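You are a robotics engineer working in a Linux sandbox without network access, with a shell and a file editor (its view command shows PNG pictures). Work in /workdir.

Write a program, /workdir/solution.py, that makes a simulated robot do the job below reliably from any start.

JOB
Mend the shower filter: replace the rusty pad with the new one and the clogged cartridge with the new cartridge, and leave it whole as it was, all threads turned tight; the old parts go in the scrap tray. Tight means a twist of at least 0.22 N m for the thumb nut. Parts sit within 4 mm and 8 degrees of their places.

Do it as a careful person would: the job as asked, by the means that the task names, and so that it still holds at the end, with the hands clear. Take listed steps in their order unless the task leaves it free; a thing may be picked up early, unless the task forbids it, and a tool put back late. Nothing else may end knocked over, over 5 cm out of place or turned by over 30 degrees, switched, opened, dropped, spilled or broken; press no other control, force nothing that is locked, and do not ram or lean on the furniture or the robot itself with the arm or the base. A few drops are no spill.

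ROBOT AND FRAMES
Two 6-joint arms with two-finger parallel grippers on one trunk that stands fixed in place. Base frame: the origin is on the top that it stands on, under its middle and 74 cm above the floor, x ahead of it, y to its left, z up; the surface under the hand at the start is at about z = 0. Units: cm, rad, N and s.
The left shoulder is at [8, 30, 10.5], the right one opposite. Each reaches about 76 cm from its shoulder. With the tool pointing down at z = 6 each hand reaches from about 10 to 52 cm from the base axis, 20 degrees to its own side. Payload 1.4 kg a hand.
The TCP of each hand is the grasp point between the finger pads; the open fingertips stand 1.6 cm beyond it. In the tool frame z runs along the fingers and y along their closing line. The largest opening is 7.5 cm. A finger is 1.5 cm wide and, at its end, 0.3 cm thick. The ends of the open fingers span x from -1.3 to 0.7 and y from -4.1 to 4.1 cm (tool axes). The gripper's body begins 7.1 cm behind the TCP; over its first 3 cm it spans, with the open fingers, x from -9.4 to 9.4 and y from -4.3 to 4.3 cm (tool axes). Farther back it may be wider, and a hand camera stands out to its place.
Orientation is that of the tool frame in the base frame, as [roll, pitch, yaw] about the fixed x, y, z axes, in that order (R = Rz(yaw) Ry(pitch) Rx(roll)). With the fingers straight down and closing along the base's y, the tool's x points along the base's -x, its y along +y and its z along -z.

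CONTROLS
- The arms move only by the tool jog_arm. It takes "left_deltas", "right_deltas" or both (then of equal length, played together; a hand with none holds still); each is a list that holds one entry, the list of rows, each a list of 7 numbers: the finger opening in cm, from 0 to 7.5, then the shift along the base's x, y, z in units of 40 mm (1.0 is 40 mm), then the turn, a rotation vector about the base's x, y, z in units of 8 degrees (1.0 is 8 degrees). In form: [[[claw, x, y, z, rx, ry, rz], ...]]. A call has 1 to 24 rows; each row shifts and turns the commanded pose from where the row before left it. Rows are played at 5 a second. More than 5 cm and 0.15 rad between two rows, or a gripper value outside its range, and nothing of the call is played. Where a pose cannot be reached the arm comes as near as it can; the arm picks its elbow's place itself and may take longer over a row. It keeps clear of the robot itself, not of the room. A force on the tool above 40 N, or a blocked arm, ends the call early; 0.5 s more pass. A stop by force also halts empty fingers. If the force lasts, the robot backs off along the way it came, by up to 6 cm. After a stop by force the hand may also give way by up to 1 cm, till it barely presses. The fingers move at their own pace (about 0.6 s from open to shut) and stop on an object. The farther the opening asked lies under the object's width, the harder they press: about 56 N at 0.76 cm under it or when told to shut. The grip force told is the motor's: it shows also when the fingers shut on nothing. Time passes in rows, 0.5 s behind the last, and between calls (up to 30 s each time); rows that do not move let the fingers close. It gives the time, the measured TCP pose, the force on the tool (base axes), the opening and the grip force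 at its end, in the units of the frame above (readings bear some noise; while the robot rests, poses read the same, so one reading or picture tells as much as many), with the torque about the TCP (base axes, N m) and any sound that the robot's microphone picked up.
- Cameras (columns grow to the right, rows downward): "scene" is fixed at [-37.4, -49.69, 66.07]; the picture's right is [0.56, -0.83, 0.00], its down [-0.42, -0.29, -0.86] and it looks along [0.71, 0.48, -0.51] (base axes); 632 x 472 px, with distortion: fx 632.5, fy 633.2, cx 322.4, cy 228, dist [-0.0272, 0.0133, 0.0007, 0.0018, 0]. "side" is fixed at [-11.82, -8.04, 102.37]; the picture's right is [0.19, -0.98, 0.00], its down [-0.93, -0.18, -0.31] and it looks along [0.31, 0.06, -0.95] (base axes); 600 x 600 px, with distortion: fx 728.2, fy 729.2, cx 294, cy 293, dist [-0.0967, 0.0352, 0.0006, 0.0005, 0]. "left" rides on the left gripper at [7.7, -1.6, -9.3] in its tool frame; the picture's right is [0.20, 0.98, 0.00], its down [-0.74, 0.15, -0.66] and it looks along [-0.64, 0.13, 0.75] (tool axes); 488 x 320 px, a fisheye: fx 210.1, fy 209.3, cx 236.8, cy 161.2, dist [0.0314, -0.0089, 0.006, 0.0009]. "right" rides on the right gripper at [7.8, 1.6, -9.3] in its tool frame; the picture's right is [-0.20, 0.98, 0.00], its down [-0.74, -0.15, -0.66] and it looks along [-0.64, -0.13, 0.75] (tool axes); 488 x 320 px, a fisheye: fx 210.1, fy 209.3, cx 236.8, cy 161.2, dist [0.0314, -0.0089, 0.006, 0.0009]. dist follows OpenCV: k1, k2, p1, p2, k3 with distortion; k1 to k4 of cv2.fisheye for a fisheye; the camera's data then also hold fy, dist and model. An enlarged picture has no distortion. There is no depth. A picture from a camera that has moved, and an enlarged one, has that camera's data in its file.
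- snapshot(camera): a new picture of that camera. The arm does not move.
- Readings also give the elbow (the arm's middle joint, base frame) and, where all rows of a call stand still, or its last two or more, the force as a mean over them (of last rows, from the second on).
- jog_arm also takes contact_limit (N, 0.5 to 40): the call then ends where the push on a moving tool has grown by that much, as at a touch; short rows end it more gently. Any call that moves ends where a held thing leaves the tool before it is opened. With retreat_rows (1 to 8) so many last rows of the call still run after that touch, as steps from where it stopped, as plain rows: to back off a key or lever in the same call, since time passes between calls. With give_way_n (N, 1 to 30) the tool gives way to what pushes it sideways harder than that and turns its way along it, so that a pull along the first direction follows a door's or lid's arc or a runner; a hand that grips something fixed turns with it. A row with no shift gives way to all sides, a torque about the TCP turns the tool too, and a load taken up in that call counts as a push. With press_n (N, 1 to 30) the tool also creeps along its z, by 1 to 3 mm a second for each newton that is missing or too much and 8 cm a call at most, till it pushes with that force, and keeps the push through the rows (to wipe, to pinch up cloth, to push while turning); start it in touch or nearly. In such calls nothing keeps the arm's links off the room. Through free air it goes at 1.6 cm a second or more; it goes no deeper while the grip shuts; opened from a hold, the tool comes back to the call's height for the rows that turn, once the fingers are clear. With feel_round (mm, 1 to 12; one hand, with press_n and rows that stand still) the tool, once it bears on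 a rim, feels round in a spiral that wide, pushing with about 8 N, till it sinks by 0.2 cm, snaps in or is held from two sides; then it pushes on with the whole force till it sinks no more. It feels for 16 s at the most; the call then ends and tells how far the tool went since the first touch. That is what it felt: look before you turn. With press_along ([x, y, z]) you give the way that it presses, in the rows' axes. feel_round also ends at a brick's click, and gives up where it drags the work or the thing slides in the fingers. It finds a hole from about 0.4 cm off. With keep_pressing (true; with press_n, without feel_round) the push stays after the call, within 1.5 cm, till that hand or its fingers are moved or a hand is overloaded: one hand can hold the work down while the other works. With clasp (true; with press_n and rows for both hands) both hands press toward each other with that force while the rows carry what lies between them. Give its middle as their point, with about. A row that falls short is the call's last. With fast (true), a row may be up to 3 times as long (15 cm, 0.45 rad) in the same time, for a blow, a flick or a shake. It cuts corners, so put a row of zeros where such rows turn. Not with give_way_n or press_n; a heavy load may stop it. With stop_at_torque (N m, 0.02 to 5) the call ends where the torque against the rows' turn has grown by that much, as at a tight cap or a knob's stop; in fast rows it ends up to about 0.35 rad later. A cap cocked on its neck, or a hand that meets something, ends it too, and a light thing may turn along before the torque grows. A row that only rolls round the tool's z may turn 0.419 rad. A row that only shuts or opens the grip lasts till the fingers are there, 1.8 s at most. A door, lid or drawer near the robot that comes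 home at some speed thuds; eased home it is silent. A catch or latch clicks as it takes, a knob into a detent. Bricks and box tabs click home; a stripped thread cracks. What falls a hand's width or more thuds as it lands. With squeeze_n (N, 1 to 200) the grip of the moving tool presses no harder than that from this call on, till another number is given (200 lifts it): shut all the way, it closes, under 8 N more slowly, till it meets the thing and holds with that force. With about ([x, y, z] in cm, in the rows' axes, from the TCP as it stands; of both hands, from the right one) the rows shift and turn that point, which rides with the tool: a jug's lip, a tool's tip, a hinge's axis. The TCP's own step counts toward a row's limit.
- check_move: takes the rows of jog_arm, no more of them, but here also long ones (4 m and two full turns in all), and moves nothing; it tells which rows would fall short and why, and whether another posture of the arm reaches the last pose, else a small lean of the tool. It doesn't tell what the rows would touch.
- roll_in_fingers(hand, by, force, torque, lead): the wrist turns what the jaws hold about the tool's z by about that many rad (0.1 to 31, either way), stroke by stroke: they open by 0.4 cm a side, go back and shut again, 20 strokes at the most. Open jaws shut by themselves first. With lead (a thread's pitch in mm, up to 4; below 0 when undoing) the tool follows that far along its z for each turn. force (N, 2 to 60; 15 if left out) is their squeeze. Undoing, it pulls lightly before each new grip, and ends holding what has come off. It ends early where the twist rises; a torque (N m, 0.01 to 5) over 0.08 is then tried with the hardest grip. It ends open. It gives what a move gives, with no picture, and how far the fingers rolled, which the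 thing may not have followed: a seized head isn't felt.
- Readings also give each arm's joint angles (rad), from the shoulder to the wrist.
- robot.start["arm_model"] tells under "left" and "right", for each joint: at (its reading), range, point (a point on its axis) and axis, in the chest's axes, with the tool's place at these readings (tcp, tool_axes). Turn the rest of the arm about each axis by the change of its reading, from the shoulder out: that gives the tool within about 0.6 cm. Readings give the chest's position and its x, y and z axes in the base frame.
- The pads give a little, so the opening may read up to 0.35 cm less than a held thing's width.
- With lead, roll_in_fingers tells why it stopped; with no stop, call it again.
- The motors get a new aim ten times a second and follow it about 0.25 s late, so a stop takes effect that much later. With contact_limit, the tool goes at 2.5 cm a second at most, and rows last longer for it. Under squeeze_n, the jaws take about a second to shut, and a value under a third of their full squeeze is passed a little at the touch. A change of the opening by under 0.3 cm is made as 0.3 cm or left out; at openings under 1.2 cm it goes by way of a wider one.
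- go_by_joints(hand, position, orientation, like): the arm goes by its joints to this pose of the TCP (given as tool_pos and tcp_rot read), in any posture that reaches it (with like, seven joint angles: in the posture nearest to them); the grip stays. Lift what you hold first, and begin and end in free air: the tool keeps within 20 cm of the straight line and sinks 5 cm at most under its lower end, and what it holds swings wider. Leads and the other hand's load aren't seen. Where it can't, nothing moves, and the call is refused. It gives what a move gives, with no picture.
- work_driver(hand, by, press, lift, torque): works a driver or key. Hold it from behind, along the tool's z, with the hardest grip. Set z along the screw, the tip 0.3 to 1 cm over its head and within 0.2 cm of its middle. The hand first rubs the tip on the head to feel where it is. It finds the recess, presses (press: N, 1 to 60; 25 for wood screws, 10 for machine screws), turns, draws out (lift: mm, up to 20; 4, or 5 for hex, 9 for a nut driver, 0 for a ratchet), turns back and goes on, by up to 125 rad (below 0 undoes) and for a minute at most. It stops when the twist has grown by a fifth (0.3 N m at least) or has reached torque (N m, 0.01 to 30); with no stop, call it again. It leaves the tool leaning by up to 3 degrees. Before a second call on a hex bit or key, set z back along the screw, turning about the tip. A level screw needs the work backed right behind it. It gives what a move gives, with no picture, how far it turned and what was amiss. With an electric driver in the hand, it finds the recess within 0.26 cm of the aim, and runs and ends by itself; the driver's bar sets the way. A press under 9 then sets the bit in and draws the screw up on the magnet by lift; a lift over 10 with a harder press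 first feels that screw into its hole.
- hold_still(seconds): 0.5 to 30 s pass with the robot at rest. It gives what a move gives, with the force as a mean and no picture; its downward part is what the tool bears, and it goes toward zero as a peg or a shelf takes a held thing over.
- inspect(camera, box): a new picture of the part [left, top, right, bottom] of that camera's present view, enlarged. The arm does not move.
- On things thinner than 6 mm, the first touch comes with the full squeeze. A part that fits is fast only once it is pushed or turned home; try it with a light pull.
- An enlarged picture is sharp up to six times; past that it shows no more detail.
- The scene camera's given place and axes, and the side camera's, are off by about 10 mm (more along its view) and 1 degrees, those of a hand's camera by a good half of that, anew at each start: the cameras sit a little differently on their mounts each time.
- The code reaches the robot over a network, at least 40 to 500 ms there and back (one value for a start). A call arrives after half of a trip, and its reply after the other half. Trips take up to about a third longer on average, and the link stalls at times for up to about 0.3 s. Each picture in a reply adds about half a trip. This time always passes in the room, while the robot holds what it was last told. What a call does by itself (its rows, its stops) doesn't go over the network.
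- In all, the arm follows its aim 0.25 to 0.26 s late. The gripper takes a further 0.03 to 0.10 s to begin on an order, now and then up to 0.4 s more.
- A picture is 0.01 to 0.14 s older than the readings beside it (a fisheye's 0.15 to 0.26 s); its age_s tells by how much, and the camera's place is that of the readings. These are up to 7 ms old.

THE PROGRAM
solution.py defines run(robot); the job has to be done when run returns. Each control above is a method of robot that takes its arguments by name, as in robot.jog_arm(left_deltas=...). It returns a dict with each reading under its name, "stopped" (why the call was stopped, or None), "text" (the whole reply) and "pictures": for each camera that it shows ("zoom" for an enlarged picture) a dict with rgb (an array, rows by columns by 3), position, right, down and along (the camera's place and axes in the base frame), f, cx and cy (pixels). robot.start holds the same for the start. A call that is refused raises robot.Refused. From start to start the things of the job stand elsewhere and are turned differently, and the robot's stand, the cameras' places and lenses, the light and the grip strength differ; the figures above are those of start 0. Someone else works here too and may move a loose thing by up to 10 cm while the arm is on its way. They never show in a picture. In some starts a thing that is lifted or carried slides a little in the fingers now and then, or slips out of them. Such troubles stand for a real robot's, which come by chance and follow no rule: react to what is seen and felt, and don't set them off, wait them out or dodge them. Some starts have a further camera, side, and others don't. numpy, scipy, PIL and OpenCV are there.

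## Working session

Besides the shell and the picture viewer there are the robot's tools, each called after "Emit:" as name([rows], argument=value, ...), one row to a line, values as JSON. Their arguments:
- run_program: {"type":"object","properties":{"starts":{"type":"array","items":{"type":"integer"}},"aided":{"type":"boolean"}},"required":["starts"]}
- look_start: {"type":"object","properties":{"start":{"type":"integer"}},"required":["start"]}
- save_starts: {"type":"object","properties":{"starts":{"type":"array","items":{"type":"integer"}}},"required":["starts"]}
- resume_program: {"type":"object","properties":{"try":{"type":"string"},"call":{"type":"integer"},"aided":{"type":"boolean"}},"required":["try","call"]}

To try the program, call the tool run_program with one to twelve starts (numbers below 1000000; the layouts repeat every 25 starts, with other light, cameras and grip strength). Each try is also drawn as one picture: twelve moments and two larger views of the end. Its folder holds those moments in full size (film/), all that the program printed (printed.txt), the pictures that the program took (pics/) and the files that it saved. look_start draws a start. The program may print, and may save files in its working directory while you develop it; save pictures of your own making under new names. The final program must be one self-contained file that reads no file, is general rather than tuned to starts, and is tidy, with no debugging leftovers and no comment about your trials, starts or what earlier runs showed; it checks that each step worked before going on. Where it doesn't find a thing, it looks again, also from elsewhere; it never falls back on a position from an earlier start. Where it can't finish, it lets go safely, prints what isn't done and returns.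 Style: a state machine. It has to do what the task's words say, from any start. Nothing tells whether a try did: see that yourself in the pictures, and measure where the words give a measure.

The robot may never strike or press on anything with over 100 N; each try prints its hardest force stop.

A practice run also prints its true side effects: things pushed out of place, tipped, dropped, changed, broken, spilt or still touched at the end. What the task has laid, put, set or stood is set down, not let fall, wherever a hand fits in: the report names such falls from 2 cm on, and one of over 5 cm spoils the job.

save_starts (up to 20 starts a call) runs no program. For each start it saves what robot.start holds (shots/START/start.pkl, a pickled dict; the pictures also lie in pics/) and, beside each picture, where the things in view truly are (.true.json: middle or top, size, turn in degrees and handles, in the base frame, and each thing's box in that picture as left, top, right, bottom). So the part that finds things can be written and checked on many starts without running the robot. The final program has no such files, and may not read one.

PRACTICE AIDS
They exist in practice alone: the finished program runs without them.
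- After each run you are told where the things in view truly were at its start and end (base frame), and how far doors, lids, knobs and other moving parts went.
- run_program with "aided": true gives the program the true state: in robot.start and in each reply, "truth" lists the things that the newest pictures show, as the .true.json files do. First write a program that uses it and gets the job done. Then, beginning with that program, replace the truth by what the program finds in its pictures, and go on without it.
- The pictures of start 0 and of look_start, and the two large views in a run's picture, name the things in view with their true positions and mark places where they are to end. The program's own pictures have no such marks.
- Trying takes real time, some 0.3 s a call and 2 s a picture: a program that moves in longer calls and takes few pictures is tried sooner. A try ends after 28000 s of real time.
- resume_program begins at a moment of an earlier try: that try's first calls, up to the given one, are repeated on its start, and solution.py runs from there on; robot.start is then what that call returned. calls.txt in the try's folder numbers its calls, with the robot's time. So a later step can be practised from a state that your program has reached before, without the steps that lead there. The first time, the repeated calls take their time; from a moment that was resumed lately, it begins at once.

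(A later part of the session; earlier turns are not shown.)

```bash
cd /workdir/dev; cat src/60_arm.py
```

```text
# ---------------------------------------------------------------- an arm

OPEN = 7.5
CLEARANCE = 1.8
JOINT_MARGIN = 0.02
DRAG = np.array([3.0, 6.0, 5.0, 3.5, 4.5, 3.5]) * 1e-3     # how far friction holds each joint behind its aim
STANCE_SCALE = np.array([30, 1, 1, 12, 15, 15])
LEVERS = np.array([35, 35, 30, 18, 14, 10])               # about how far each joint moves the hand for one rad
NO_LOAD = np.zeros((0, 4))


class Arm:
    """An arm with its hand camera. A posture is its six joint readings; a stance is the (bearing, radius, height,
    yaw, tilt, lean) of its tool about its foot, the yaw being counted from the bearing."""

    def __init__(self, robot, side, obstacles):
        self.robot, self.side, self.obstacles = robot, side, obstacles
        self.chain = Chain(robot.start, side)
        self.foot = at_height(self.chain.points[0], 0)
        self.inward = -np.sign(self.foot[1])
        self.q, self.slack, self.drag = self.chain.zero, np.zeros(6), np.zeros(6)
        self.claw, self.load, self.load_width = OPEN, NO_LOAD, 0.0
        self.random = np.random.default_rng(0)
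        self.note(robot.start)
        self.visited, self.shunned = [self.q], []
        self.lens = robot.start["pictures"][side]
        view = View(self.lens)
        self.calibration = Calibration(self.chain, (view.eye - self.read_pos) @ self.read_rot, view.axes @ self.read_rot)

    # ---- readings

    def note(self, reply):
        def reading(name):
            return np.array(reply[f"{self.side}_{name}"], float)
        self.read_pos, self.read_rot = reading("tool_pos"), Rotation.from_euler("xyz", reading("tcp_rot")).as_matrix()
        q = solve_joints(self.chain.walk, self.read_pos, self.read_rot, reading("joint angles")[JOINTS])[0]
        self.q, self.slack = q, np.clip(self.slack + (q - self.q) / 0.004, -1, 1)
        self.width, self.torque = float(reading("width")), reading("torque")
        self.force = reading("mean force" if f"{self.side}_mean force" in reply else "force")

    def walk(self, q):
        return self.calibration.walk(q, self.slack)

    def pose(self):
        return self.walk(self.q)[:2]

    # ---- pictures

    def view(self, picture):
        (pos, rot), (eye, axes) = self.pose(), self.calibration.mount()
        view, blocks = View(picture, pos + rot @ eye, axes @ rot.T), hand_blocks(self.width, rot, pos)
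        view.blocked = lambda points: np.any([block.hides(points, view.eye) for block in blocks], 0)
        return view

    def snapshot(self):
        return self.view(self.robot.snapshot(camera=self.side)["pictures"][self.side]).mask_hand()

    def zoom(self, point, radius):
        """An enlarged picture of what lies within radius of the point."""
        view = self.view(self.lens)
        half = max(25.0, view.f * np.arctan(radius / length(point - view.eye)))
        size = np.array(view.rgb.shape[1::-1])
        middle = np.clip(view.project(point), 20, size - 20)
        frame = [int(v) for v in (*np.maximum(middle - half, 0), *np.minimum(middle + half, size))]
        return self.view(self.robot.inspect(camera=self.side, box=frame)["pictures"]["zoom"])

    # ---- stances

    def stance(self, pos, rot):
        away = pos - self.foot
        turned = inverse(about_z(heading(away))) @ rot @ DOWN
        angles = Rotation.from_matrix(turned.reshape(-1, 3, 3)).as_euler("ZYX").reshape(pos.shape) * [1, 1, -1]
        return np.concatenate([np.stack([heading(away), length(away[..., :2]), pos[..., 2]], -1), angles], -1)

    def pose_at(self, stances):
        bearing, radius, z, yaw, tilt, lean = np.moveaxis(stances, -1, 0)
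        pos = self.foot + np.stack([radius * np.cos(bearing), radius * np.sin(bearing), z], -1)
        return pos, tool_rot(bearing + yaw, tilt, lean)

    def yaw_at(self, point):
        """The tool's yaw, counted from the point's bearing."""
        return wrap(heading(self.pose()[1][:, 1]) - np.pi / 2 - heading(point - self.foot))

    def reach(self, stances):
        """The joint readings at these stances, and how far they stay from the joints' limits."""
        guess = np.broadcast_to(self.chain.zero, stances.shape) * [0, 1, 1, 1, 1, 0]
        guess[..., [0, 5]] = stances[..., [0, 3]] * np.sign(self.chain.axes[[0, 5], 2])
        q, solved = solve_joints(self.walk, *self.pose_at(stances), guess)
        return q, np.where(solved, self.chain.margin(q), -1.0)

    def limb_balls(self, joints, upper_arm):
        """The centres of the balls that fill the upper arm, or the forearm and wrist."""
        ends = [(1, 2, 6)] if upper_arm else [(2, 3, 6), (3, 4, 2)]
        return np.concatenate([joints[..., a, None, :] + np.linspace(0, 1, count)[:, None]
                               * (joints[..., b, None, :] - joints[..., a, None, :]) for a, b, count in ends], -2)

    def hand(self, width=None, load=None):
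        balls = hand_balls(self.width if width is None else width, self.calibration.eye[1])
        return np.vstack([balls, self.load if load is None else load])

    def body(self):
        """The arm as an obstacle."""
        pos, rot, joints, _ = self.walk(self.q)
        hand = self.hand()[self.hand()[:, 3] > 0.6]
        limbs = np.vstack([self.limb_balls(joints, True), self.limb_balls(joints, False)])
        return Balls(np.vstack([hand[:, :3] @ rot.T + pos, limbs]), np.r_[hand[:, 3] + 1.5, np.full(len(limbs), 6.0)])

    def gap(self, q, obstacles, hand=None):
        """The gap of hand and forearm to the obstacles, and of the hand to its own upper arm."""
        hand = self.hand() if hand is None else hand
        pos, rot, joints, _ = self.walk(q)
        centres = hand[:, :3] @ inverse(rot) + pos[..., None, :]
        upper_arm, forearm = self.limb_balls(joints, True), self.limb_balls(joints, False)
        gap = (length(centres[..., None, :] - upper_arm[..., None, :, :]).min(-1) - hand[:, 3] - 4.0).min(-1)
        centres, radii = np.concatenate([centres, forearm], -2), np.r_[hand[:, 3], np.full(forearm.shape[-2], 4.2)]
        for obstacle in obstacles:
            gap = np.minimum(gap, (obstacle.distance(centres) - radii).min(-1))
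        return gap

    def clearance(self, stances, obstacles, hand=None):
        """The gap and the joints' margin at these stances."""
        q, margin = self.reach(stances)
        return self.gap(q, obstacles, hand), margin

    def viewpoints(self, target, radius, distances, careful=False):
        """Free stances from which the camera has what lies within radius of the target in the clear part of its
        picture. A careful arm stays high and near its foot."""
        low, high = ([-0.9, 16, 18, -1, -0.5, 0], [0.9, 21, 27, 1, 0.2, 0]) if careful else (
            [-0.9, 15, 14, -2, -0.65, 0], [0.9, 45, 30, 2, 0.4, 0])
        stances = self.random.uniform(low, high, (25000, 6)) + heading(target - self.foot) * np.eye(6)[0]
        (pos, rot), (eye, axes) = self.pose_at(stances), self.calibration.mount()
        sight = apply(axes @ inverse(rot), target - pos - apply(rot, eye))
        (across, up), half = np.arctan2(sight[:, :2] * [1, -1], sight[:, 2:]).T, np.arctan(radius / length(sight))
        stances = stances[(np.abs(across) + half < deg(45)) & (up + half < deg(42)) & (up - half / 2 > deg(4))
                          & (length(sight) > distances[0]) & (length(sight) < distances[1])][:600]
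        if len(stances):
            gap, margin = self.clearance(stances, self.obstacles(self))
            stances = stances[(gap > (4.5 if careful else 3)) & (margin > 0.06)]
        return stances

    def posture(self, stances):
        """The joint readings at these stances, or as near them as the joints allow."""
        return np.clip(self.reach(stances)[0], self.chain.low + JOINT_MARGIN, self.chain.high - JOINT_MARGIN)

    def route(self, goal):
        """Postures that lead to the goal's clear of everything; a load is kept low and upright where it can be."""
        ends, obstacles = np.array([self.q, goal]), self.obstacles(self)
        gaps, (first, last) = self.gap(ends, obstacles), self.stance(*self.walk(ends)[:2])
        if gaps[1] < 0:
            raise Trouble(f"the {self.side} arm cannot go there")

        def blocked(q):
            away = length((q[:, None] - ends) * LEVERS)
            return self.gap(q, obstacles) < np.minimum(CLEARANCE, (gaps - 0.15 + 0.15 * away).min(1))

        for count, scatter in ((0, 0.0), (200, 0.6), (400, 1.0), (600, 1.5), (900, 1.5)):
            nodes = ends
            if count:
                mixes = 1.6 * self.random.random((count, 1)) + self.random.normal(-0.3, 0.25, (count, 6))
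                noise = self.random.normal(0, scatter, (count, 6)) * [0.22, 7, 8, 0.6, 0.3, 0]
                noise[:, 2] = np.abs(noise[:, 2])
                stances = first + np.clip(mixes, 0, 1) * (last - first) + noise * (self.random.random((count, 6)) < 0.6)
                stances[::6, 2], stances[::6, 4] = self.random.uniform(18, 26, len(stances[::6])), deg(-25)
                postures = self.posture(stances)
                nodes = np.vstack([ends, postures[~blocked(postures)]])
            stances = self.stance(*self.walk(nodes)[:2])
            unease = (0.04 * stances[:, 2] + length(stances[:, 4:] - last[4:])) * bool(len(self.load))
            path = cheapest_path(nodes, LEVERS, unease, blocked)
            if path is not None:
                return path
        raise Trouble(f"the {self.side} arm finds no free way")

    # ---- motion

    def jog(self, rows, **limits):
        """Plays rows of (shift, turn); returns why the robot stopped them, if it did."""
        rows = [[float(self.claw), *map(float, row[:3] / 4), *map(float, row[3:] / deg(8))] for row in rows]
        for i in range(0, len(rows), 24):
            reply = self.robot.jog_arm(**{self.side + "_deltas": [rows[i:i + 24]]}, **limits)
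            self.note(reply)
            if len(self.load) and self.width < self.load_width - 0.7:
                self.load = NO_LOAD
                raise Trouble(f"the {self.side} hand has lost its load")
            if reply["stopped"]:
                return reply["stopped"]
        return None

    def follow(self, q, step=3.0, turn_step=0.12, rest=1, **limits):
        """Goes through closely spaced postures, of which the first is about the present one, easing in and out."""
        q = np.vstack([self.q, np.clip(q, self.chain.low, self.chain.high)])
        pos, rot = self.chain.walk(q)[:2]
        spans = np.maximum(length(np.diff(pos, axis=0)) / step, length(turn_of(rot[1:] @ inverse(rot[:-1]))) / turn_step)
        times = np.r_[0, np.cumsum(spans)]
        count = int(times[-1]) + (3 if times[-1] > 2 else 1)
        pace = np.minimum(np.minimum(np.arange(1, count + 1), np.arange(count, 0, -1)), 2.5)
        moments = np.r_[0, np.cumsum(pace)] / pace.sum() * times[-1]
        q = np.stack([np.interp(moments, times, column) for column in q.T], -1)
        drags = [self.drag]
        for change in np.diff(q, axis=0):
            drags.append(np.clip(drags[-1] + 2 * change, -DRAG, DRAG))
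        pos, rot = self.chain.walk(q + drags - self.drag)[:2]
        self.drag = drags[-1]
        rows = np.c_[np.diff(pos, axis=0), turn_of(rot[1:] @ inverse(rot[:-1]))]
        return self.jog(np.vstack([rows, np.zeros((rest, 6))]), **limits)

    def trace(self, pos, rot, **options):
        """Goes through closely spaced poses."""
        return self.follow(solve_joints(self.walk, pos, rot, self.reach(self.stance(pos, rot))[0])[0], **options)

    def line(self, pos, rot=None, **options):
        """Goes straight to a pose."""
        here, facing = self.pose()
        swing = np.zeros(3) if rot is None else turn_of(rot @ facing.T)
        shares = np.linspace(0, 1, int(length(pos - here) + 10 * length(swing)) + 2)[:, None]
        return self.trace(here + shares * (pos - here), turn(shares * swing) @ facing, **options)

    def settle(self, pos, rot, tolerance=0.1, tries=6):
        """Corrects what the soft joints have left undone."""
        for _ in range(tries):
            here, facing = self.pose()
            if length((pos - here) * [1, 1, 0.6]) < tolerance and length(turn_of(rot @ facing.T)) < 0.01 + 0.1 * tolerance:
                break
            self.line(pos, rot, step=1.5, rest=0)

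    def shift(self, way, **options):
        stopped = self.line(self.pose()[0] + way, **options)
        if stopped:
            raise Trouble(f"the {self.side} arm was stopped: {stopped}")

    def rise(self, height, **options):
        self.shift(height * UP, **options)

    def lower(self, pos, rot):
        """Goes down to a pose a stretch at a time, and no farther once something holds the hand back."""
        for stretches in range(int((self.pose()[0][2] - pos[2]) / 2.5) + 1, 0, -1):
            aim = at_height(pos, pos[2] + (self.pose()[0][2] - pos[2]) * (stretches - 1) / stretches)
            if self.line(aim, rot, step=1.3) or self.pose()[0][2] > aim[2] + 0.7:
                self.shunned.append(self.stance(pos, rot))
                raise Trouble(f"something holds the {self.side} hand back")

    def touch_down(self, depth):
        """Sinks in small steps until the hand falls behind its aim; tells whether it did within depth."""
        self.rise(-0.6, rest=0)
        start = self.pose()[0][2]
        for sunk in np.arange(0.3, depth - 0.6, 0.3):
            self.rise(-0.3, rest=0)
            if self.pose()[0][2] > start - sunk + 0.3:
                return True
        return False

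    def swing(self, axis, yaw, rise=0.0, **options):
        """Goes round an upright axis to this yaw."""
        pos, rot = self.pose()
        shares = np.linspace(0, 1, 30)
        turns = about_z(shares * (yaw - self.yaw_at(axis)))
        return self.trace(axis + apply(turns, pos - axis) + np.outer(shares * rise, UP), turns @ rot, **options)

    def travel(self, pos, rot):
        self.travel_to(self.stance(pos, rot), 0.0)

    def travel_to(self, stance, near_enough=0.1):
        goal = self.posture(stance)
        if np.abs(goal - self.q).max() > near_enough:
            corners = self.route(goal)
            postures = np.vstack([np.linspace(a, b, 25) for a, b in zip(corners, corners[1:])])
            stopped = self.follow(postures, step=2.5 if len(self.load) else 3.8)
            if stopped:
                raise Trouble(f"the {self.side} arm was stopped on its way: {stopped}")

    def grip(self, opening, squeeze=200):
        self.claw, self.load = min(opening, OPEN), NO_LOAD
        self.jog(np.zeros((1, 6)), squeeze_n=squeeze)
```

```bash
cd /workdir/dev; cat src/65_bench.py
```

```text
# ---------------------------------------------------------------- the parts, and the bench that they stand on

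TIP = 16.3                  # the height of the rod's end
TRAY_FLOOR = 0.4
PITCH = 0.125
YAWS = deg(np.arange(-135, 136, 15))
TABLE_MIDDLE, TABLE_SPAN = np.array([22.0, 0.0, 0.0]), (28, 54)
LEAFLET_MIDDLE, LEAFLET_SPAN = np.array([52.0, 0.0, 0.0]), (20, 32)
LOOKOUTS = [(0.6, 17, 22, 0, -0.31, 0), (1.25, 17, 22, 0, -0.31, 0), (-0.1, 17, 22, 0, -0.31, 0),
            (-0.6, 19, 21, 0, -0.2, 0), (0.2, 20, 21, 0, -0.12, 0), (0.9, 20, 21, 0, -0.12, 0)]
REST = (-0.7, 20, 24, 0, -0.4, 0)


@dataclass
class Hold:
    """A part's pose in the tool's frame."""
    rot: np.ndarray
    pos: np.ndarray

    def tool(self, arm, base, yaw):
        """The tool's pose that stands the part upright on base; the yaw is counted from the base's bearing."""
        rot = about_z(heading(base - arm.foot) + yaw) @ self.rot.T
        return base - apply(rot, self.pos), rot


@dataclass(eq=False)
class Part:
    """A round part. Its base is the middle of its underside; its place is rod, table, tray, hand or unknown."""
    name: str
    model: object
    radius: float
    height: float
    seat: float             # the height of its base on the rod
    grip: float             # how far above its base the finger tips take it
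    squeeze: float
    rod_tilts: tuple        # the tool's tilts, in degrees, that keep the gripper clear of the rod
    tilts: tuple
    place: str = "rod"
    base: np.ndarray = None
    soft: bool = False
    gates: tuple = (TIP,)   # the heights of its base at which it may catch on its way down the rod

    @property
    def opening(self):
        return 2 * self.radius + 1.7

    @property
    def size(self):
        return np.hypot(self.radius, self.height / 2)

    def hold(self, tilt):
        rot = tool_rot(0.0, deg(tilt)).T
        return Hold(rot, [-0.18 - 0.76 * deg(tilt), 0, 1.6] - self.grip * rot[:, 2])

    def hover(self, place):
        """How far above its grip the hand, full or empty, is clear of the place."""
        if place == "rod":
            return max(TIP + 1.3 - self.seat, self.height - self.grip + 1.6)
        return max(self.height - self.grip + 2.4, 4.6 if place == "tray" else 3.0)

    def balls(self, hold):
        """Balls in the tool's frame that fill the held part."""
        radius = min(self.radius, self.height / 2)
        centres = np.vstack([circle(self.radius - radius, z, 8)[0] for z in np.linspace(radius, self.height - radius, 3)])
        centres = np.unique(centres.round(3), axis=0)
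        return np.c_[centres @ hold.rot.T + hold.pos, np.full(len(centres), radius)]


def lean_of(rot):
    return np.arccos(min(1.0, rot[2, 2]))


def look_at(arm, part, base, span):
    """Where a part that stands upright within span of base truly is, or None."""
    view = arm.zoom(base + part.height / 2 * UP, 1.15 * part.size + span)
    start = slide(view, part.model, np.eye(3), base, span, frame=np.eye(3))
    fit = fit_edges(view, part.model, np.eye(3), start, [0.015, 0.015, 0.001, span, span, 0.3],
                    in_pixels(view, start, 0.3, 0.16, 0.09), (np.eye(3), base))
    good = fit.score > 0.55 and fit.count > 35 and lean_of(fit.rot) < deg(6) and abs(fit.pos[2] - base[2]) < 1.2
    return fit.pos if good else None


def look_in_fingers(arm, part, hold):
    """How the part now sits in the fingers, or None if the picture does not tell."""
    pos, rot = arm.pose()
    frame, base = rot @ hold.rot, pos + rot @ hold.pos
    view = arm.zoom(base + part.height / 2 * frame[:, 2], 1.2 * part.size + 0.8)
    model = squashed(part.model, [1, (arm.width + 0.1) / (2 * part.radius), 1]) if part.soft else part.model
    both = np.kron(np.eye(2), frame)
    spread = both @ np.diag(np.array([0.03, 0.12, 0.001, 1.0, 0.12, 0.7]) ** 2) @ both.T
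    pivot, fits = base + part.grip * frame[:, 2], []
    for angle, span in ((0, 0), (0, 1.2), (0.2, 1.2), (-0.2, 1.2), (0.4, 1.2), (-0.4, 1.2)):
        swing = turn(angle * frame[:, 1])
        start = pivot + swing @ (base - pivot)
        if span:
            start = slide(view, model, swing @ frame, start, span, frame=frame.T[[0, 2, 1]])
        fits.append(fit_edges(view, model, swing @ frame, start, spread, in_pixels(view, base, 0.3, 0.16, 0.09), (frame, base)))
        if fits[-1].score > 0.78:
            break
    fit = max(fits, key=lambda each: each.score)
    return Hold(rot.T @ fit.rot, rot.T @ (fit.pos - pos)) if fit.score > (0.72 if part.model is bell_model else 0.55) else None


def find_square(view, model, centre, span, yaws, least):
    """The best fit of the tray or the leaflet to a picture, or None."""
    fits = [fit_edges(view, model, about_z(yaw), pos, [0.003, 0.003, 0.1, 1.5, 1.5, 0.1], in_pixels(view, pos, 2, 1, 0.6))
            for _, pos, yaw in scan(view, model, centre, span, 1.2, yaws, least)]
    fits = [fit for fit in fits if fit.score > 0.78 and fit.score * fit.count > 18 and fit.doubt() < 0.5]
    return max(fits, key=lambda fit: fit.score * fit.count, default=None)


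def table_pose(fit):
    return at_height(fit.pos, heading(fit.rot[:, 0]))


class Bench:
    """What is known of the things on the table, and the looks that find it out."""

    def __init__(self, robot):
        self.arms = [Arm(robot, side, self.obstacles) for side in ("left", "right")]
        self.site = self.tray = self.leaflet = None       # each (x, y, yaw)
        self.site_spread, self.leaflet_fits = [4.0, 4.0, 0.15], []
        steep, any_tilt = (-25, -35), (-25, -35, -10, 20)
        self.parts = [
            Part("thumb nut", nut_model, 1.8, 1.8, 15.1, 0.9, 45, steep, steep + (-10,)),
            Part("sealing ring", ring_model, 1.3, 0.9, 14.2, 0.34, 18, steep, steep + (-10,)),
            Part("filter bell", bell_model, 2.9, 10.2, 4.0, 5.5, 25, (-30, -38), (-30, -38, -15), gates=(13.2, 6.5)),
            Part("spreader disc", disc_model, 2.25, 1.2, 12.0, 0.38, 20, steep, steep + (-10,)),
            Part("clogged cartridge", cartridge_model, 2.2, 6.0, 6.0, 3.8, 18, steep, steep + (-10,)),
            Part("rusty pad", rusty_pad_model, 2.15, 2.0, 4.0, 0.45, 10, (20,), any_tilt, soft=True),
            Part("new pad", new_pad_model, 2.15, 2.0, 4.0, 0.45, 10, (20,), any_tilt, "unknown", soft=True),
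            Part("new cartridge", cartridge_model, 2.2, 6.0, 6.0, 3.8, 18, steep, steep + (-10,), "unknown")]

    # ---- what stands where

    def on_rod(self, z):
        return at_height(self.site, z)

    def filter_body(self):
        if self.site is None:
            return []
        return [box((-4.5, -6, 0), (4.5, 6, 4), self.site[2], self.on_rod(0)), Post(self.site, 0.5, TIP),
                *[Post(self.site, part.radius, part.seat + part.height) for part in self.parts if part.place == "rod"]]

    def tray_body(self, hollow=False):
        if self.tray is None:
            return []
        return [box((7.0 if hollow else -7.5, -7.5, 0), (7.5, 7.5, 3), self.tray[2] + quarter * np.pi / 2, at_height(self.tray, 0))
                for quarter in range(4 if hollow else 1)]

    def furniture(self):
        leaflet = [] if self.leaflet is None else [leaflet_block(self.leaflet[2], at_height(self.leaflet, 0))]
        shifts = [at_height(arm.calibration.foot_shift(), 0) for arm in self.arms]
        feet = [arm.foot + shift for arm, shift in zip(self.arms, shifts)]
        plates = [box((-4.5, -10.5, 0), (4.5, 10.5, 6), 0.0, foot) for foot in feet]
        return [Post(np.mean(shifts, 0), 5.5, 80), *[Post(foot, 5, 12) for foot in feet], *plates, *leaflet]

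    def loose(self, but=None):
        return [Post(part.base, part.radius + 0.3, part.base[2] + part.height) for part in self.parts
                if part.place in ("table", "tray") and part is not but]

    def obstacles(self, arm):
        return [Block([(UP, 0 * UP)], np.eye(3), 0 * UP), *self.furniture(), *self.filter_body(), *self.tray_body(),
                *self.loose(), *[other.body() for other in self.arms if other is not arm]]

    def go(self, arm, stance):
        """Takes the arm to a stance whose bearing counts toward the robot's middle."""
        arm.travel_to(np.array(stance) * [arm.inward, 1, 1, 1, 1, 1])

    def make_way(self, arm):
        for other in self.arms:
            if other is not arm:
                self.go(other, REST)

    # ---- calibration

    def recalibrate(self):
        site = np.zeros(3) if self.site is None else self.site
        site = calibrate([arm.calibration for arm in self.arms], site, self.site_spread)
        if self.site is not None:
            self.site = site

    def fix_site(self):
        """From here on the filter is the landmark that everything else is measured from."""
        self.site_spread = [0.01, 0.01, 0.001]
        for part in self.parts:
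            if part.place == "rod":
                part.base = self.on_rod(part.seat)

    def sight_fingers(self, arm):
        pos, rot = arm.pose()
        view, model = View(arm.zoom(pos + rot[:, 2], 5).lens, *arm.calibration.mount()), finger_model(OPEN)
        fit = fit_edges(view, model, np.eye(3), slide(view, model, np.eye(3), np.zeros(3), 1.6, 0.8), [0.01] * 3 + [0.7] * 3)
        if fit.score > 0.6:
            arm.calibration.add(None, None, view, fit, of_fingers=True)
            self.recalibrate()
        return fit.score > 0.6

    def sight_filter(self, arm, site=None):
        """Adds a sighting of the whole filter; the fewer the arm has, the farther it searches."""
        known = min(2, arm.calibration.count())
        site = self.site if site is None else site
        view, foot = arm.zoom(at_height(site, 8), (15, 12, 11)[known]), at_height(site, 0)
        starts = [turn(k * deg(4) * axis) for axis in np.eye(3) for k in (-1, 1)] if known < 2 else []
        if self.site is None:
            starts += list(about_z(deg(np.arange(12, 180, 12))))
        best = None
        for start in [np.eye(3), *starts]:
            rot = start @ about_z(site[2])
            pos = slide(view, whole_filter_model, rot, foot, (8, 3, 1.5)[known], (4, 1.5, 0)[known])
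            fit = fit_edges(view, whole_filter_model, rot, pos, [0.08] * 3 + [2] * 3, (14, 8, 4, 3))
            if best is None or fit.score > best.score:
                best = fit
            if best.score > 0.85:
                break
        if best.score < 0.72 or not min(best.shares) > 0.5:
            return False
        if self.site is None:
            self.site = at_height(best.pos + 8 * best.rot[:, 2], heading(best.rot[:, 0]))
        arm.calibration.add(arm.q, arm.slack, view, best)
        self.recalibrate()
        return True

    def find_filter(self):
        for stance in LOOKOUTS:
            for arm in self.arms:
                self.go(arm, stance)
                guesses = scan(arm.snapshot(), crown_model, TABLE_MIDDLE, (20, 30), 0.6)
                if any(self.sight_filter(arm, base) for _, base, _ in guesses):
                    return
                self.go(arm, LOOKOUTS[0])
        raise Trouble("the filter is nowhere to be seen")

    def sight_all_round(self, arm, count, careful=False):
        """Adds sightings from postures that are as unlike each other as can be."""
        seen = 0
        for attempt in range(2 * count):
            stances = arm.viewpoints(self.on_rod(8), 9, (20, 55 if careful else 42), careful)
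            if seen == count or not len(stances):
                break
            postures = arm.reach(stances)[0]
            novelty = length((postures[:, None] - arm.visited) * [2.5, 1, 1, 1, 1, 0.5]).min(1)
            if arm.calibration.count() == 0:
                novelty = np.minimum(novelty, 0.3 * attempt) - np.abs(stances[:, 3])
            arm.travel_to(stances[np.argmax(novelty - 0.12 * length(postures - arm.q))])
            arm.visited.append(arm.q)
            seen += self.sight_filter(arm)
        if arm.calibration.count() < 3:
            raise Trouble(f"the {arm.side} camera does not make out the filter")

    # ---- finding things

    def find_leaflet(self, view):
        """Takes the pose on which enough of its edges agree, in this picture and those before."""
        fit = find_square(view, leaflet_model, LEAFLET_MIDDLE, LEAFLET_SPAN, deg(np.arange(-32, 33, 4)), 0.2)
        if fit is not None:
            self.leaflet_fits.append(fit)
            poses = np.array([table_pose(each) for each in self.leaflet_fits])
            weights = np.array([each.score ** 2 * each.count for each in self.leaflet_fits])
            weights = weights * (length((poses[:, None] - poses) * [1, 1, 25]) < 4)
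            weights = weights[weights.sum(1).argmax()]
            if weights.sum() > 32:
                self.leaflet = np.average(poses, 0, weights)

    def find_tray(self, view, centre=TABLE_MIDDLE, span=TABLE_SPAN):
        fit = find_square(view, tray_model, centre, span, deg(np.arange(-45, 45, 9)), 0.4)
        if fit is not None:
            self.tray = table_pose(fit)
        return fit is not None

    def find_part(self, arm, view, part, centre=TABLE_MIDDLE, span=TABLE_SPAN):
        others = [*self.furniture(), *self.filter_body(), *self.loose(part)]
        for _, base, _ in scan(view, lambda eye: part.model(eye, 18), at_height(centre, 0), span, 0.45, least=0.42):
            if min(thing.distance(base + UP) for thing in others) > 0 and not self.behind_leaflet(base + UP, view.eye):
                base = look_at(arm, part, base, 1.2)
                if base is not None:
                    part.base, part.place = base, "tray" if self.in_tray(base) else "table"
                    return True
        return False

    def in_tray(self, point):
        return any(thing.distance(at_height(point, 1)) < 0 for thing in self.tray_body())

    def behind_leaflet(self, point, eye):
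        return self.leaflet is not None and leaflet_block(self.leaflet[2], at_height(self.leaflet, 0)).hides(point, eye)

    def missing(self):
        names = [name for name, pose in (("leaflet", self.leaflet), ("scrap tray", self.tray)) if pose is None]
        return names + [part.name for part in self.parts if part.place == "unknown"]

    def search_near(self, part):
        """Looks for a part round the place where it last was, from one viewpoint after another."""
        centre = at_height(part.base, 0)
        for arm in sorted(self.arms, key=lambda each: length(each.pose()[0] - centre)):
            self.make_way(arm)
            stances, eyes = arm.viewpoints(centre, 9, (22, 42)), []
            for _ in range(3 if len(stances) else 0):
                places = arm.pose_at(stances)[0]
                novelty = np.min([length(places - eye) for eye in eyes], 0) if eyes else 0
                best = np.argmax(novelty - 0.3 * length((stances - arm.stance(*arm.pose())) * STANCE_SCALE))
                eyes.append(places[best])
                arm.travel_to(stances[best])
                if self.find_part(arm, arm.snapshot(), part, centre, 16):
                    return

    def survey(self):
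        """Looks over the table from one lookout after another, until nothing is missing."""
        if not self.missing():
            return
        for lookouts in (LOOKOUTS[:3], LOOKOUTS[3:]):
            for arm in self.arms[::-1]:
                self.make_way(arm)
                for stance in lookouts:
                    self.go(arm, stance)
                    view = arm.snapshot()
                    self.find_leaflet(view)
                    if self.tray is None:
                        self.find_tray(view)
                    for part in self.parts:
                        if part.place == "unknown":
                            self.find_part(arm, view, part)
                    if not self.missing():
                        return
        raise Trouble("not to be seen: " + ", ".join(self.missing()))
```

```bash
cd /workdir/dev; cat src/70_plan.py
```

```text
# ---------------------------------------------------------------- which hand takes a part, how, and where to

@dataclass
class Move:
    part: Part
    arm: Arm
    grasp: Hold             # as planned
    hold: Hold              # as last seen
    goal: str
    target: np.ndarray


@dataclass
class Stroke:
    ease: float
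    low: float
    high: float
    entry: float            # the yaw at which the hand comes down on the nut and leaves it

    @property
    def span(self):
        return self.high - self.low


class Planner:
    def __init__(self, bench):
        self.bench, self.kept_free = bench, {}

    def ease(self, arm, part, hold, bases, place, rise=None):
        """How well the hand gets at the part on each base from each of YAWS; minus infinity where it cannot."""
        bench = self.bench
        things = [*bench.furniture(), *bench.loose(part), *bench.tray_body(hollow=place == "tray")]
        things += [] if place == "rod" else bench.filter_body()
        heights = np.multiply.outer([0, rise or part.hover(place)], UP)[:, None, None]
        stances = arm.stance(*hold.tool(arm, bases[:, None] + heights, YAWS))
        gap, margin = (each.min(0) for each in arm.clearance(stances, things, arm.hand(part.opening, NO_LOAD)))
        ease = np.minimum(gap, 3.5) + 10 * np.minimum(margin, 0.2) - 0.3 * np.abs(YAWS)
        for stance in arm.shunned:
            ease -= 4 * (length((stances[0] - stance) * STANCE_SCALE) < 6)
        return np.where((gap > 0.6) & (margin > 0.03), ease, -np.inf)

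    def best_yaw(self, arm, part, hold, base, place):
        if place == "rod" and part.model is nut_model:
            return self.stroke(arm, part, hold).entry
        ease = self.ease(arm, part, hold, base[None], place)[0]
        if np.isinf(ease.max()):
            raise Trouble(f"the {arm.side} hand cannot get there with the {part.name}")
        return YAWS[ease.argmax()]

    def stroke(self, arm, nut, hold):
        """The best range of yaws, up to a third of a turn, through which the hand can turn the nut."""
        ease, entry = (self.ease(arm, nut, hold, self.bench.on_rod(nut.seat)[None], "rod", rise)[0] for rise in (1.3, None))
        ranges = [slice(i, i + steps + 1) for steps in range(3, 9) for i in range(len(YAWS) - steps)]
        worth = [min(ease[each].min(), entry[each].max()) + 0.6 * (len(YAWS[each]) - 9) for each in ranges]
        best = ranges[np.argmax(worth)]
        return Stroke(max(worth), YAWS[best][0], YAWS[best][-1], YAWS[best][entry[best].argmax()])

    def spots(self, part, place):
        """Where the part may be put in this place, and what each spot is worth."""
        bench = self.bench
        if place == "rod":
            return bench.on_rod(part.seat)[None], np.zeros(1)
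        if place == "tray":
            offsets = np.mgrid[-3.2:3.3:1.6, -3.2:3.3:1.6, 0:1].reshape(3, -1).T
            spots = offsets @ about_z(bench.tray[2]).T + at_height(bench.tray, TRAY_FLOOR)
            room = np.min([np.full(len(spots), 9.0)] + [thing.distance(spots) for thing in bench.loose(part)], 0) - part.radius
            first = not any(other.place == "tray" for other in bench.parts)
            return spots[room > 1], (0.5 * length(offsets) * (1 if first else -0.3))[room > 1]
        spots = np.mgrid[8:45:3.5, -42:43:3.5, 0:1].reshape(3, -1).T
        fixed = [*bench.furniture(), *bench.filter_body(), *bench.tray_body()]
        room = [thing.distance(spots + UP) - part.height / 2 for thing in fixed]
        kept = [post for other, post in self.kept_free.items() if other is not part and other.place == "rod"]
        room += [thing.distance(spots + UP) - max(part.height, thing.top) / 2 for thing in bench.loose(part) + kept]
        room = np.min(room, 0) - part.radius
        worth = 0.6 * np.minimum(room, 5.5) - 0.06 * length(spots - bench.on_rod(0))
        return spots[room > 1], worth[room > 1]

    def rate(self, part, bases, place, wanted):
        """The ease for each arm and tilt, as far as wanted, at each base."""
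        table = np.full((2, len(part.tilts), len(bases)), -np.inf)
        for a, t in np.argwhere(wanted):
            arm, tilt = self.bench.arms[a], part.tilts[t]
            near = length(bases - arm.foot) < 60
            if place == "rod" and tilt not in part.rod_tilts or not near.any():
                continue
            if place == "rod" and part.model is nut_model:
                table[a, t] = self.stroke(arm, part, part.hold(tilt)).ease
            else:
                table[a, t, near] = self.ease(arm, part, part.hold(tilt), bases[near], place).max(1)
        return table - 0.3 * np.arange(len(part.tilts))[:, None]

    def move(self, part, goal):
        """The move that takes the part to its goal or, where one grip cannot, to a spot where it is taken anew."""
        everything = np.ones((2, len(part.tilts)), bool)
        source = self.rate(part, part.base[None], part.place, everything)
        spots, worth = self.spots(part, goal)
        target = self.rate(part, spots, goal, np.isfinite(source[..., 0]) if goal == "table" else everything)
        options = source + target + worth
        if np.isinf(options.max(initial=-np.inf)) and goal != "table":
            target, goal = (target + worth).max(-1, keepdims=True, initial=-np.inf), "table"
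            spots, worth = self.spots(part, goal)
            stage = self.rate(part, spots, goal, np.isfinite(np.maximum(source, target))[..., 0])
            options = source + stage + (stage + target).max((0, 1)) + worth
        if np.isinf(options.max(initial=-np.inf)):
            return None
        a, t, spot = np.unravel_index(options.argmax(), options.shape)
        return Move(part, self.bench.arms[a], part.hold(part.tilts[t]), part.hold(part.tilts[t]), goal, spots[spot])

    def redirect(self, move, goal):
        """Gives a move whose part is in the hand the best spot that the hand gets to as it holds it now."""
        spots, worth = self.spots(move.part, goal)
        worth = worth + self.ease(move.arm, move.part, move.hold, spots, goal).max(1)
        if np.isinf(worth.max(initial=-np.inf)):
            raise Trouble(f"there is no room for the {move.part.name} on the {goal}")
        move.goal, move.target = goal, spots[worth.argmax()]

    def keep_room_for(self, part):
        move = self.move(part, "table")
        self.kept_free = {part: Post(move.target, part.radius, part.height)} if move else {}

    def working_stances(self, arm):
        """Stances over the whole filter that are like those in which the hand will work at the rod."""
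        stances = []
        for part in self.bench.parts[0], self.bench.parts[5]:
            hold = part.hold(part.rod_tilts[0])
            ease = self.ease(arm, part, hold, part.base[None], "rod")[0]
            sides = [YAWS < -0.5, YAWS > 0.5] + ([] if part.soft else [np.abs(YAWS) < 0.3])
            yaws = [YAWS[side][ease[side].argmax()] for side in sides if np.isfinite(ease[side].max())]
            stances += [arm.stance(*hold.tool(arm, self.bench.on_rod(TIP + 3), yaw)) for yaw in yaws]
        stances = np.reshape(stances, (-1, 6))
        gap, margin = arm.clearance(stances, self.bench.obstacles(arm))
        return stances[(gap > 1) & (margin > 0.03)]

    def beside_rod(self, move, yaw):
        """A pose near the rod's end in which the held part shows against a clear background."""
        arm, over = move.arm, self.bench.on_rod(TIP + 1.3)
        pos, rot = move.hold.tool(arm, over, yaw)
        sides = apply(about_z(deg([0, 180, 90, 270])), unit(at_height(rot[:, 1], 0)))
        places = pos + (move.part.radius + 2.6) * sides
        gap, margin = arm.clearance(arm.stance(places, np.array([rot] * 4)), self.bench.obstacles(arm))
        ease = np.minimum(gap, 2) + 20 * np.minimum(margin, 0.1) - [0, 0, 0.8, 0.8] - 9 * ((gap < 0.3) | (margin < 0.02))
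        return places[ease.argmax()], rot
```

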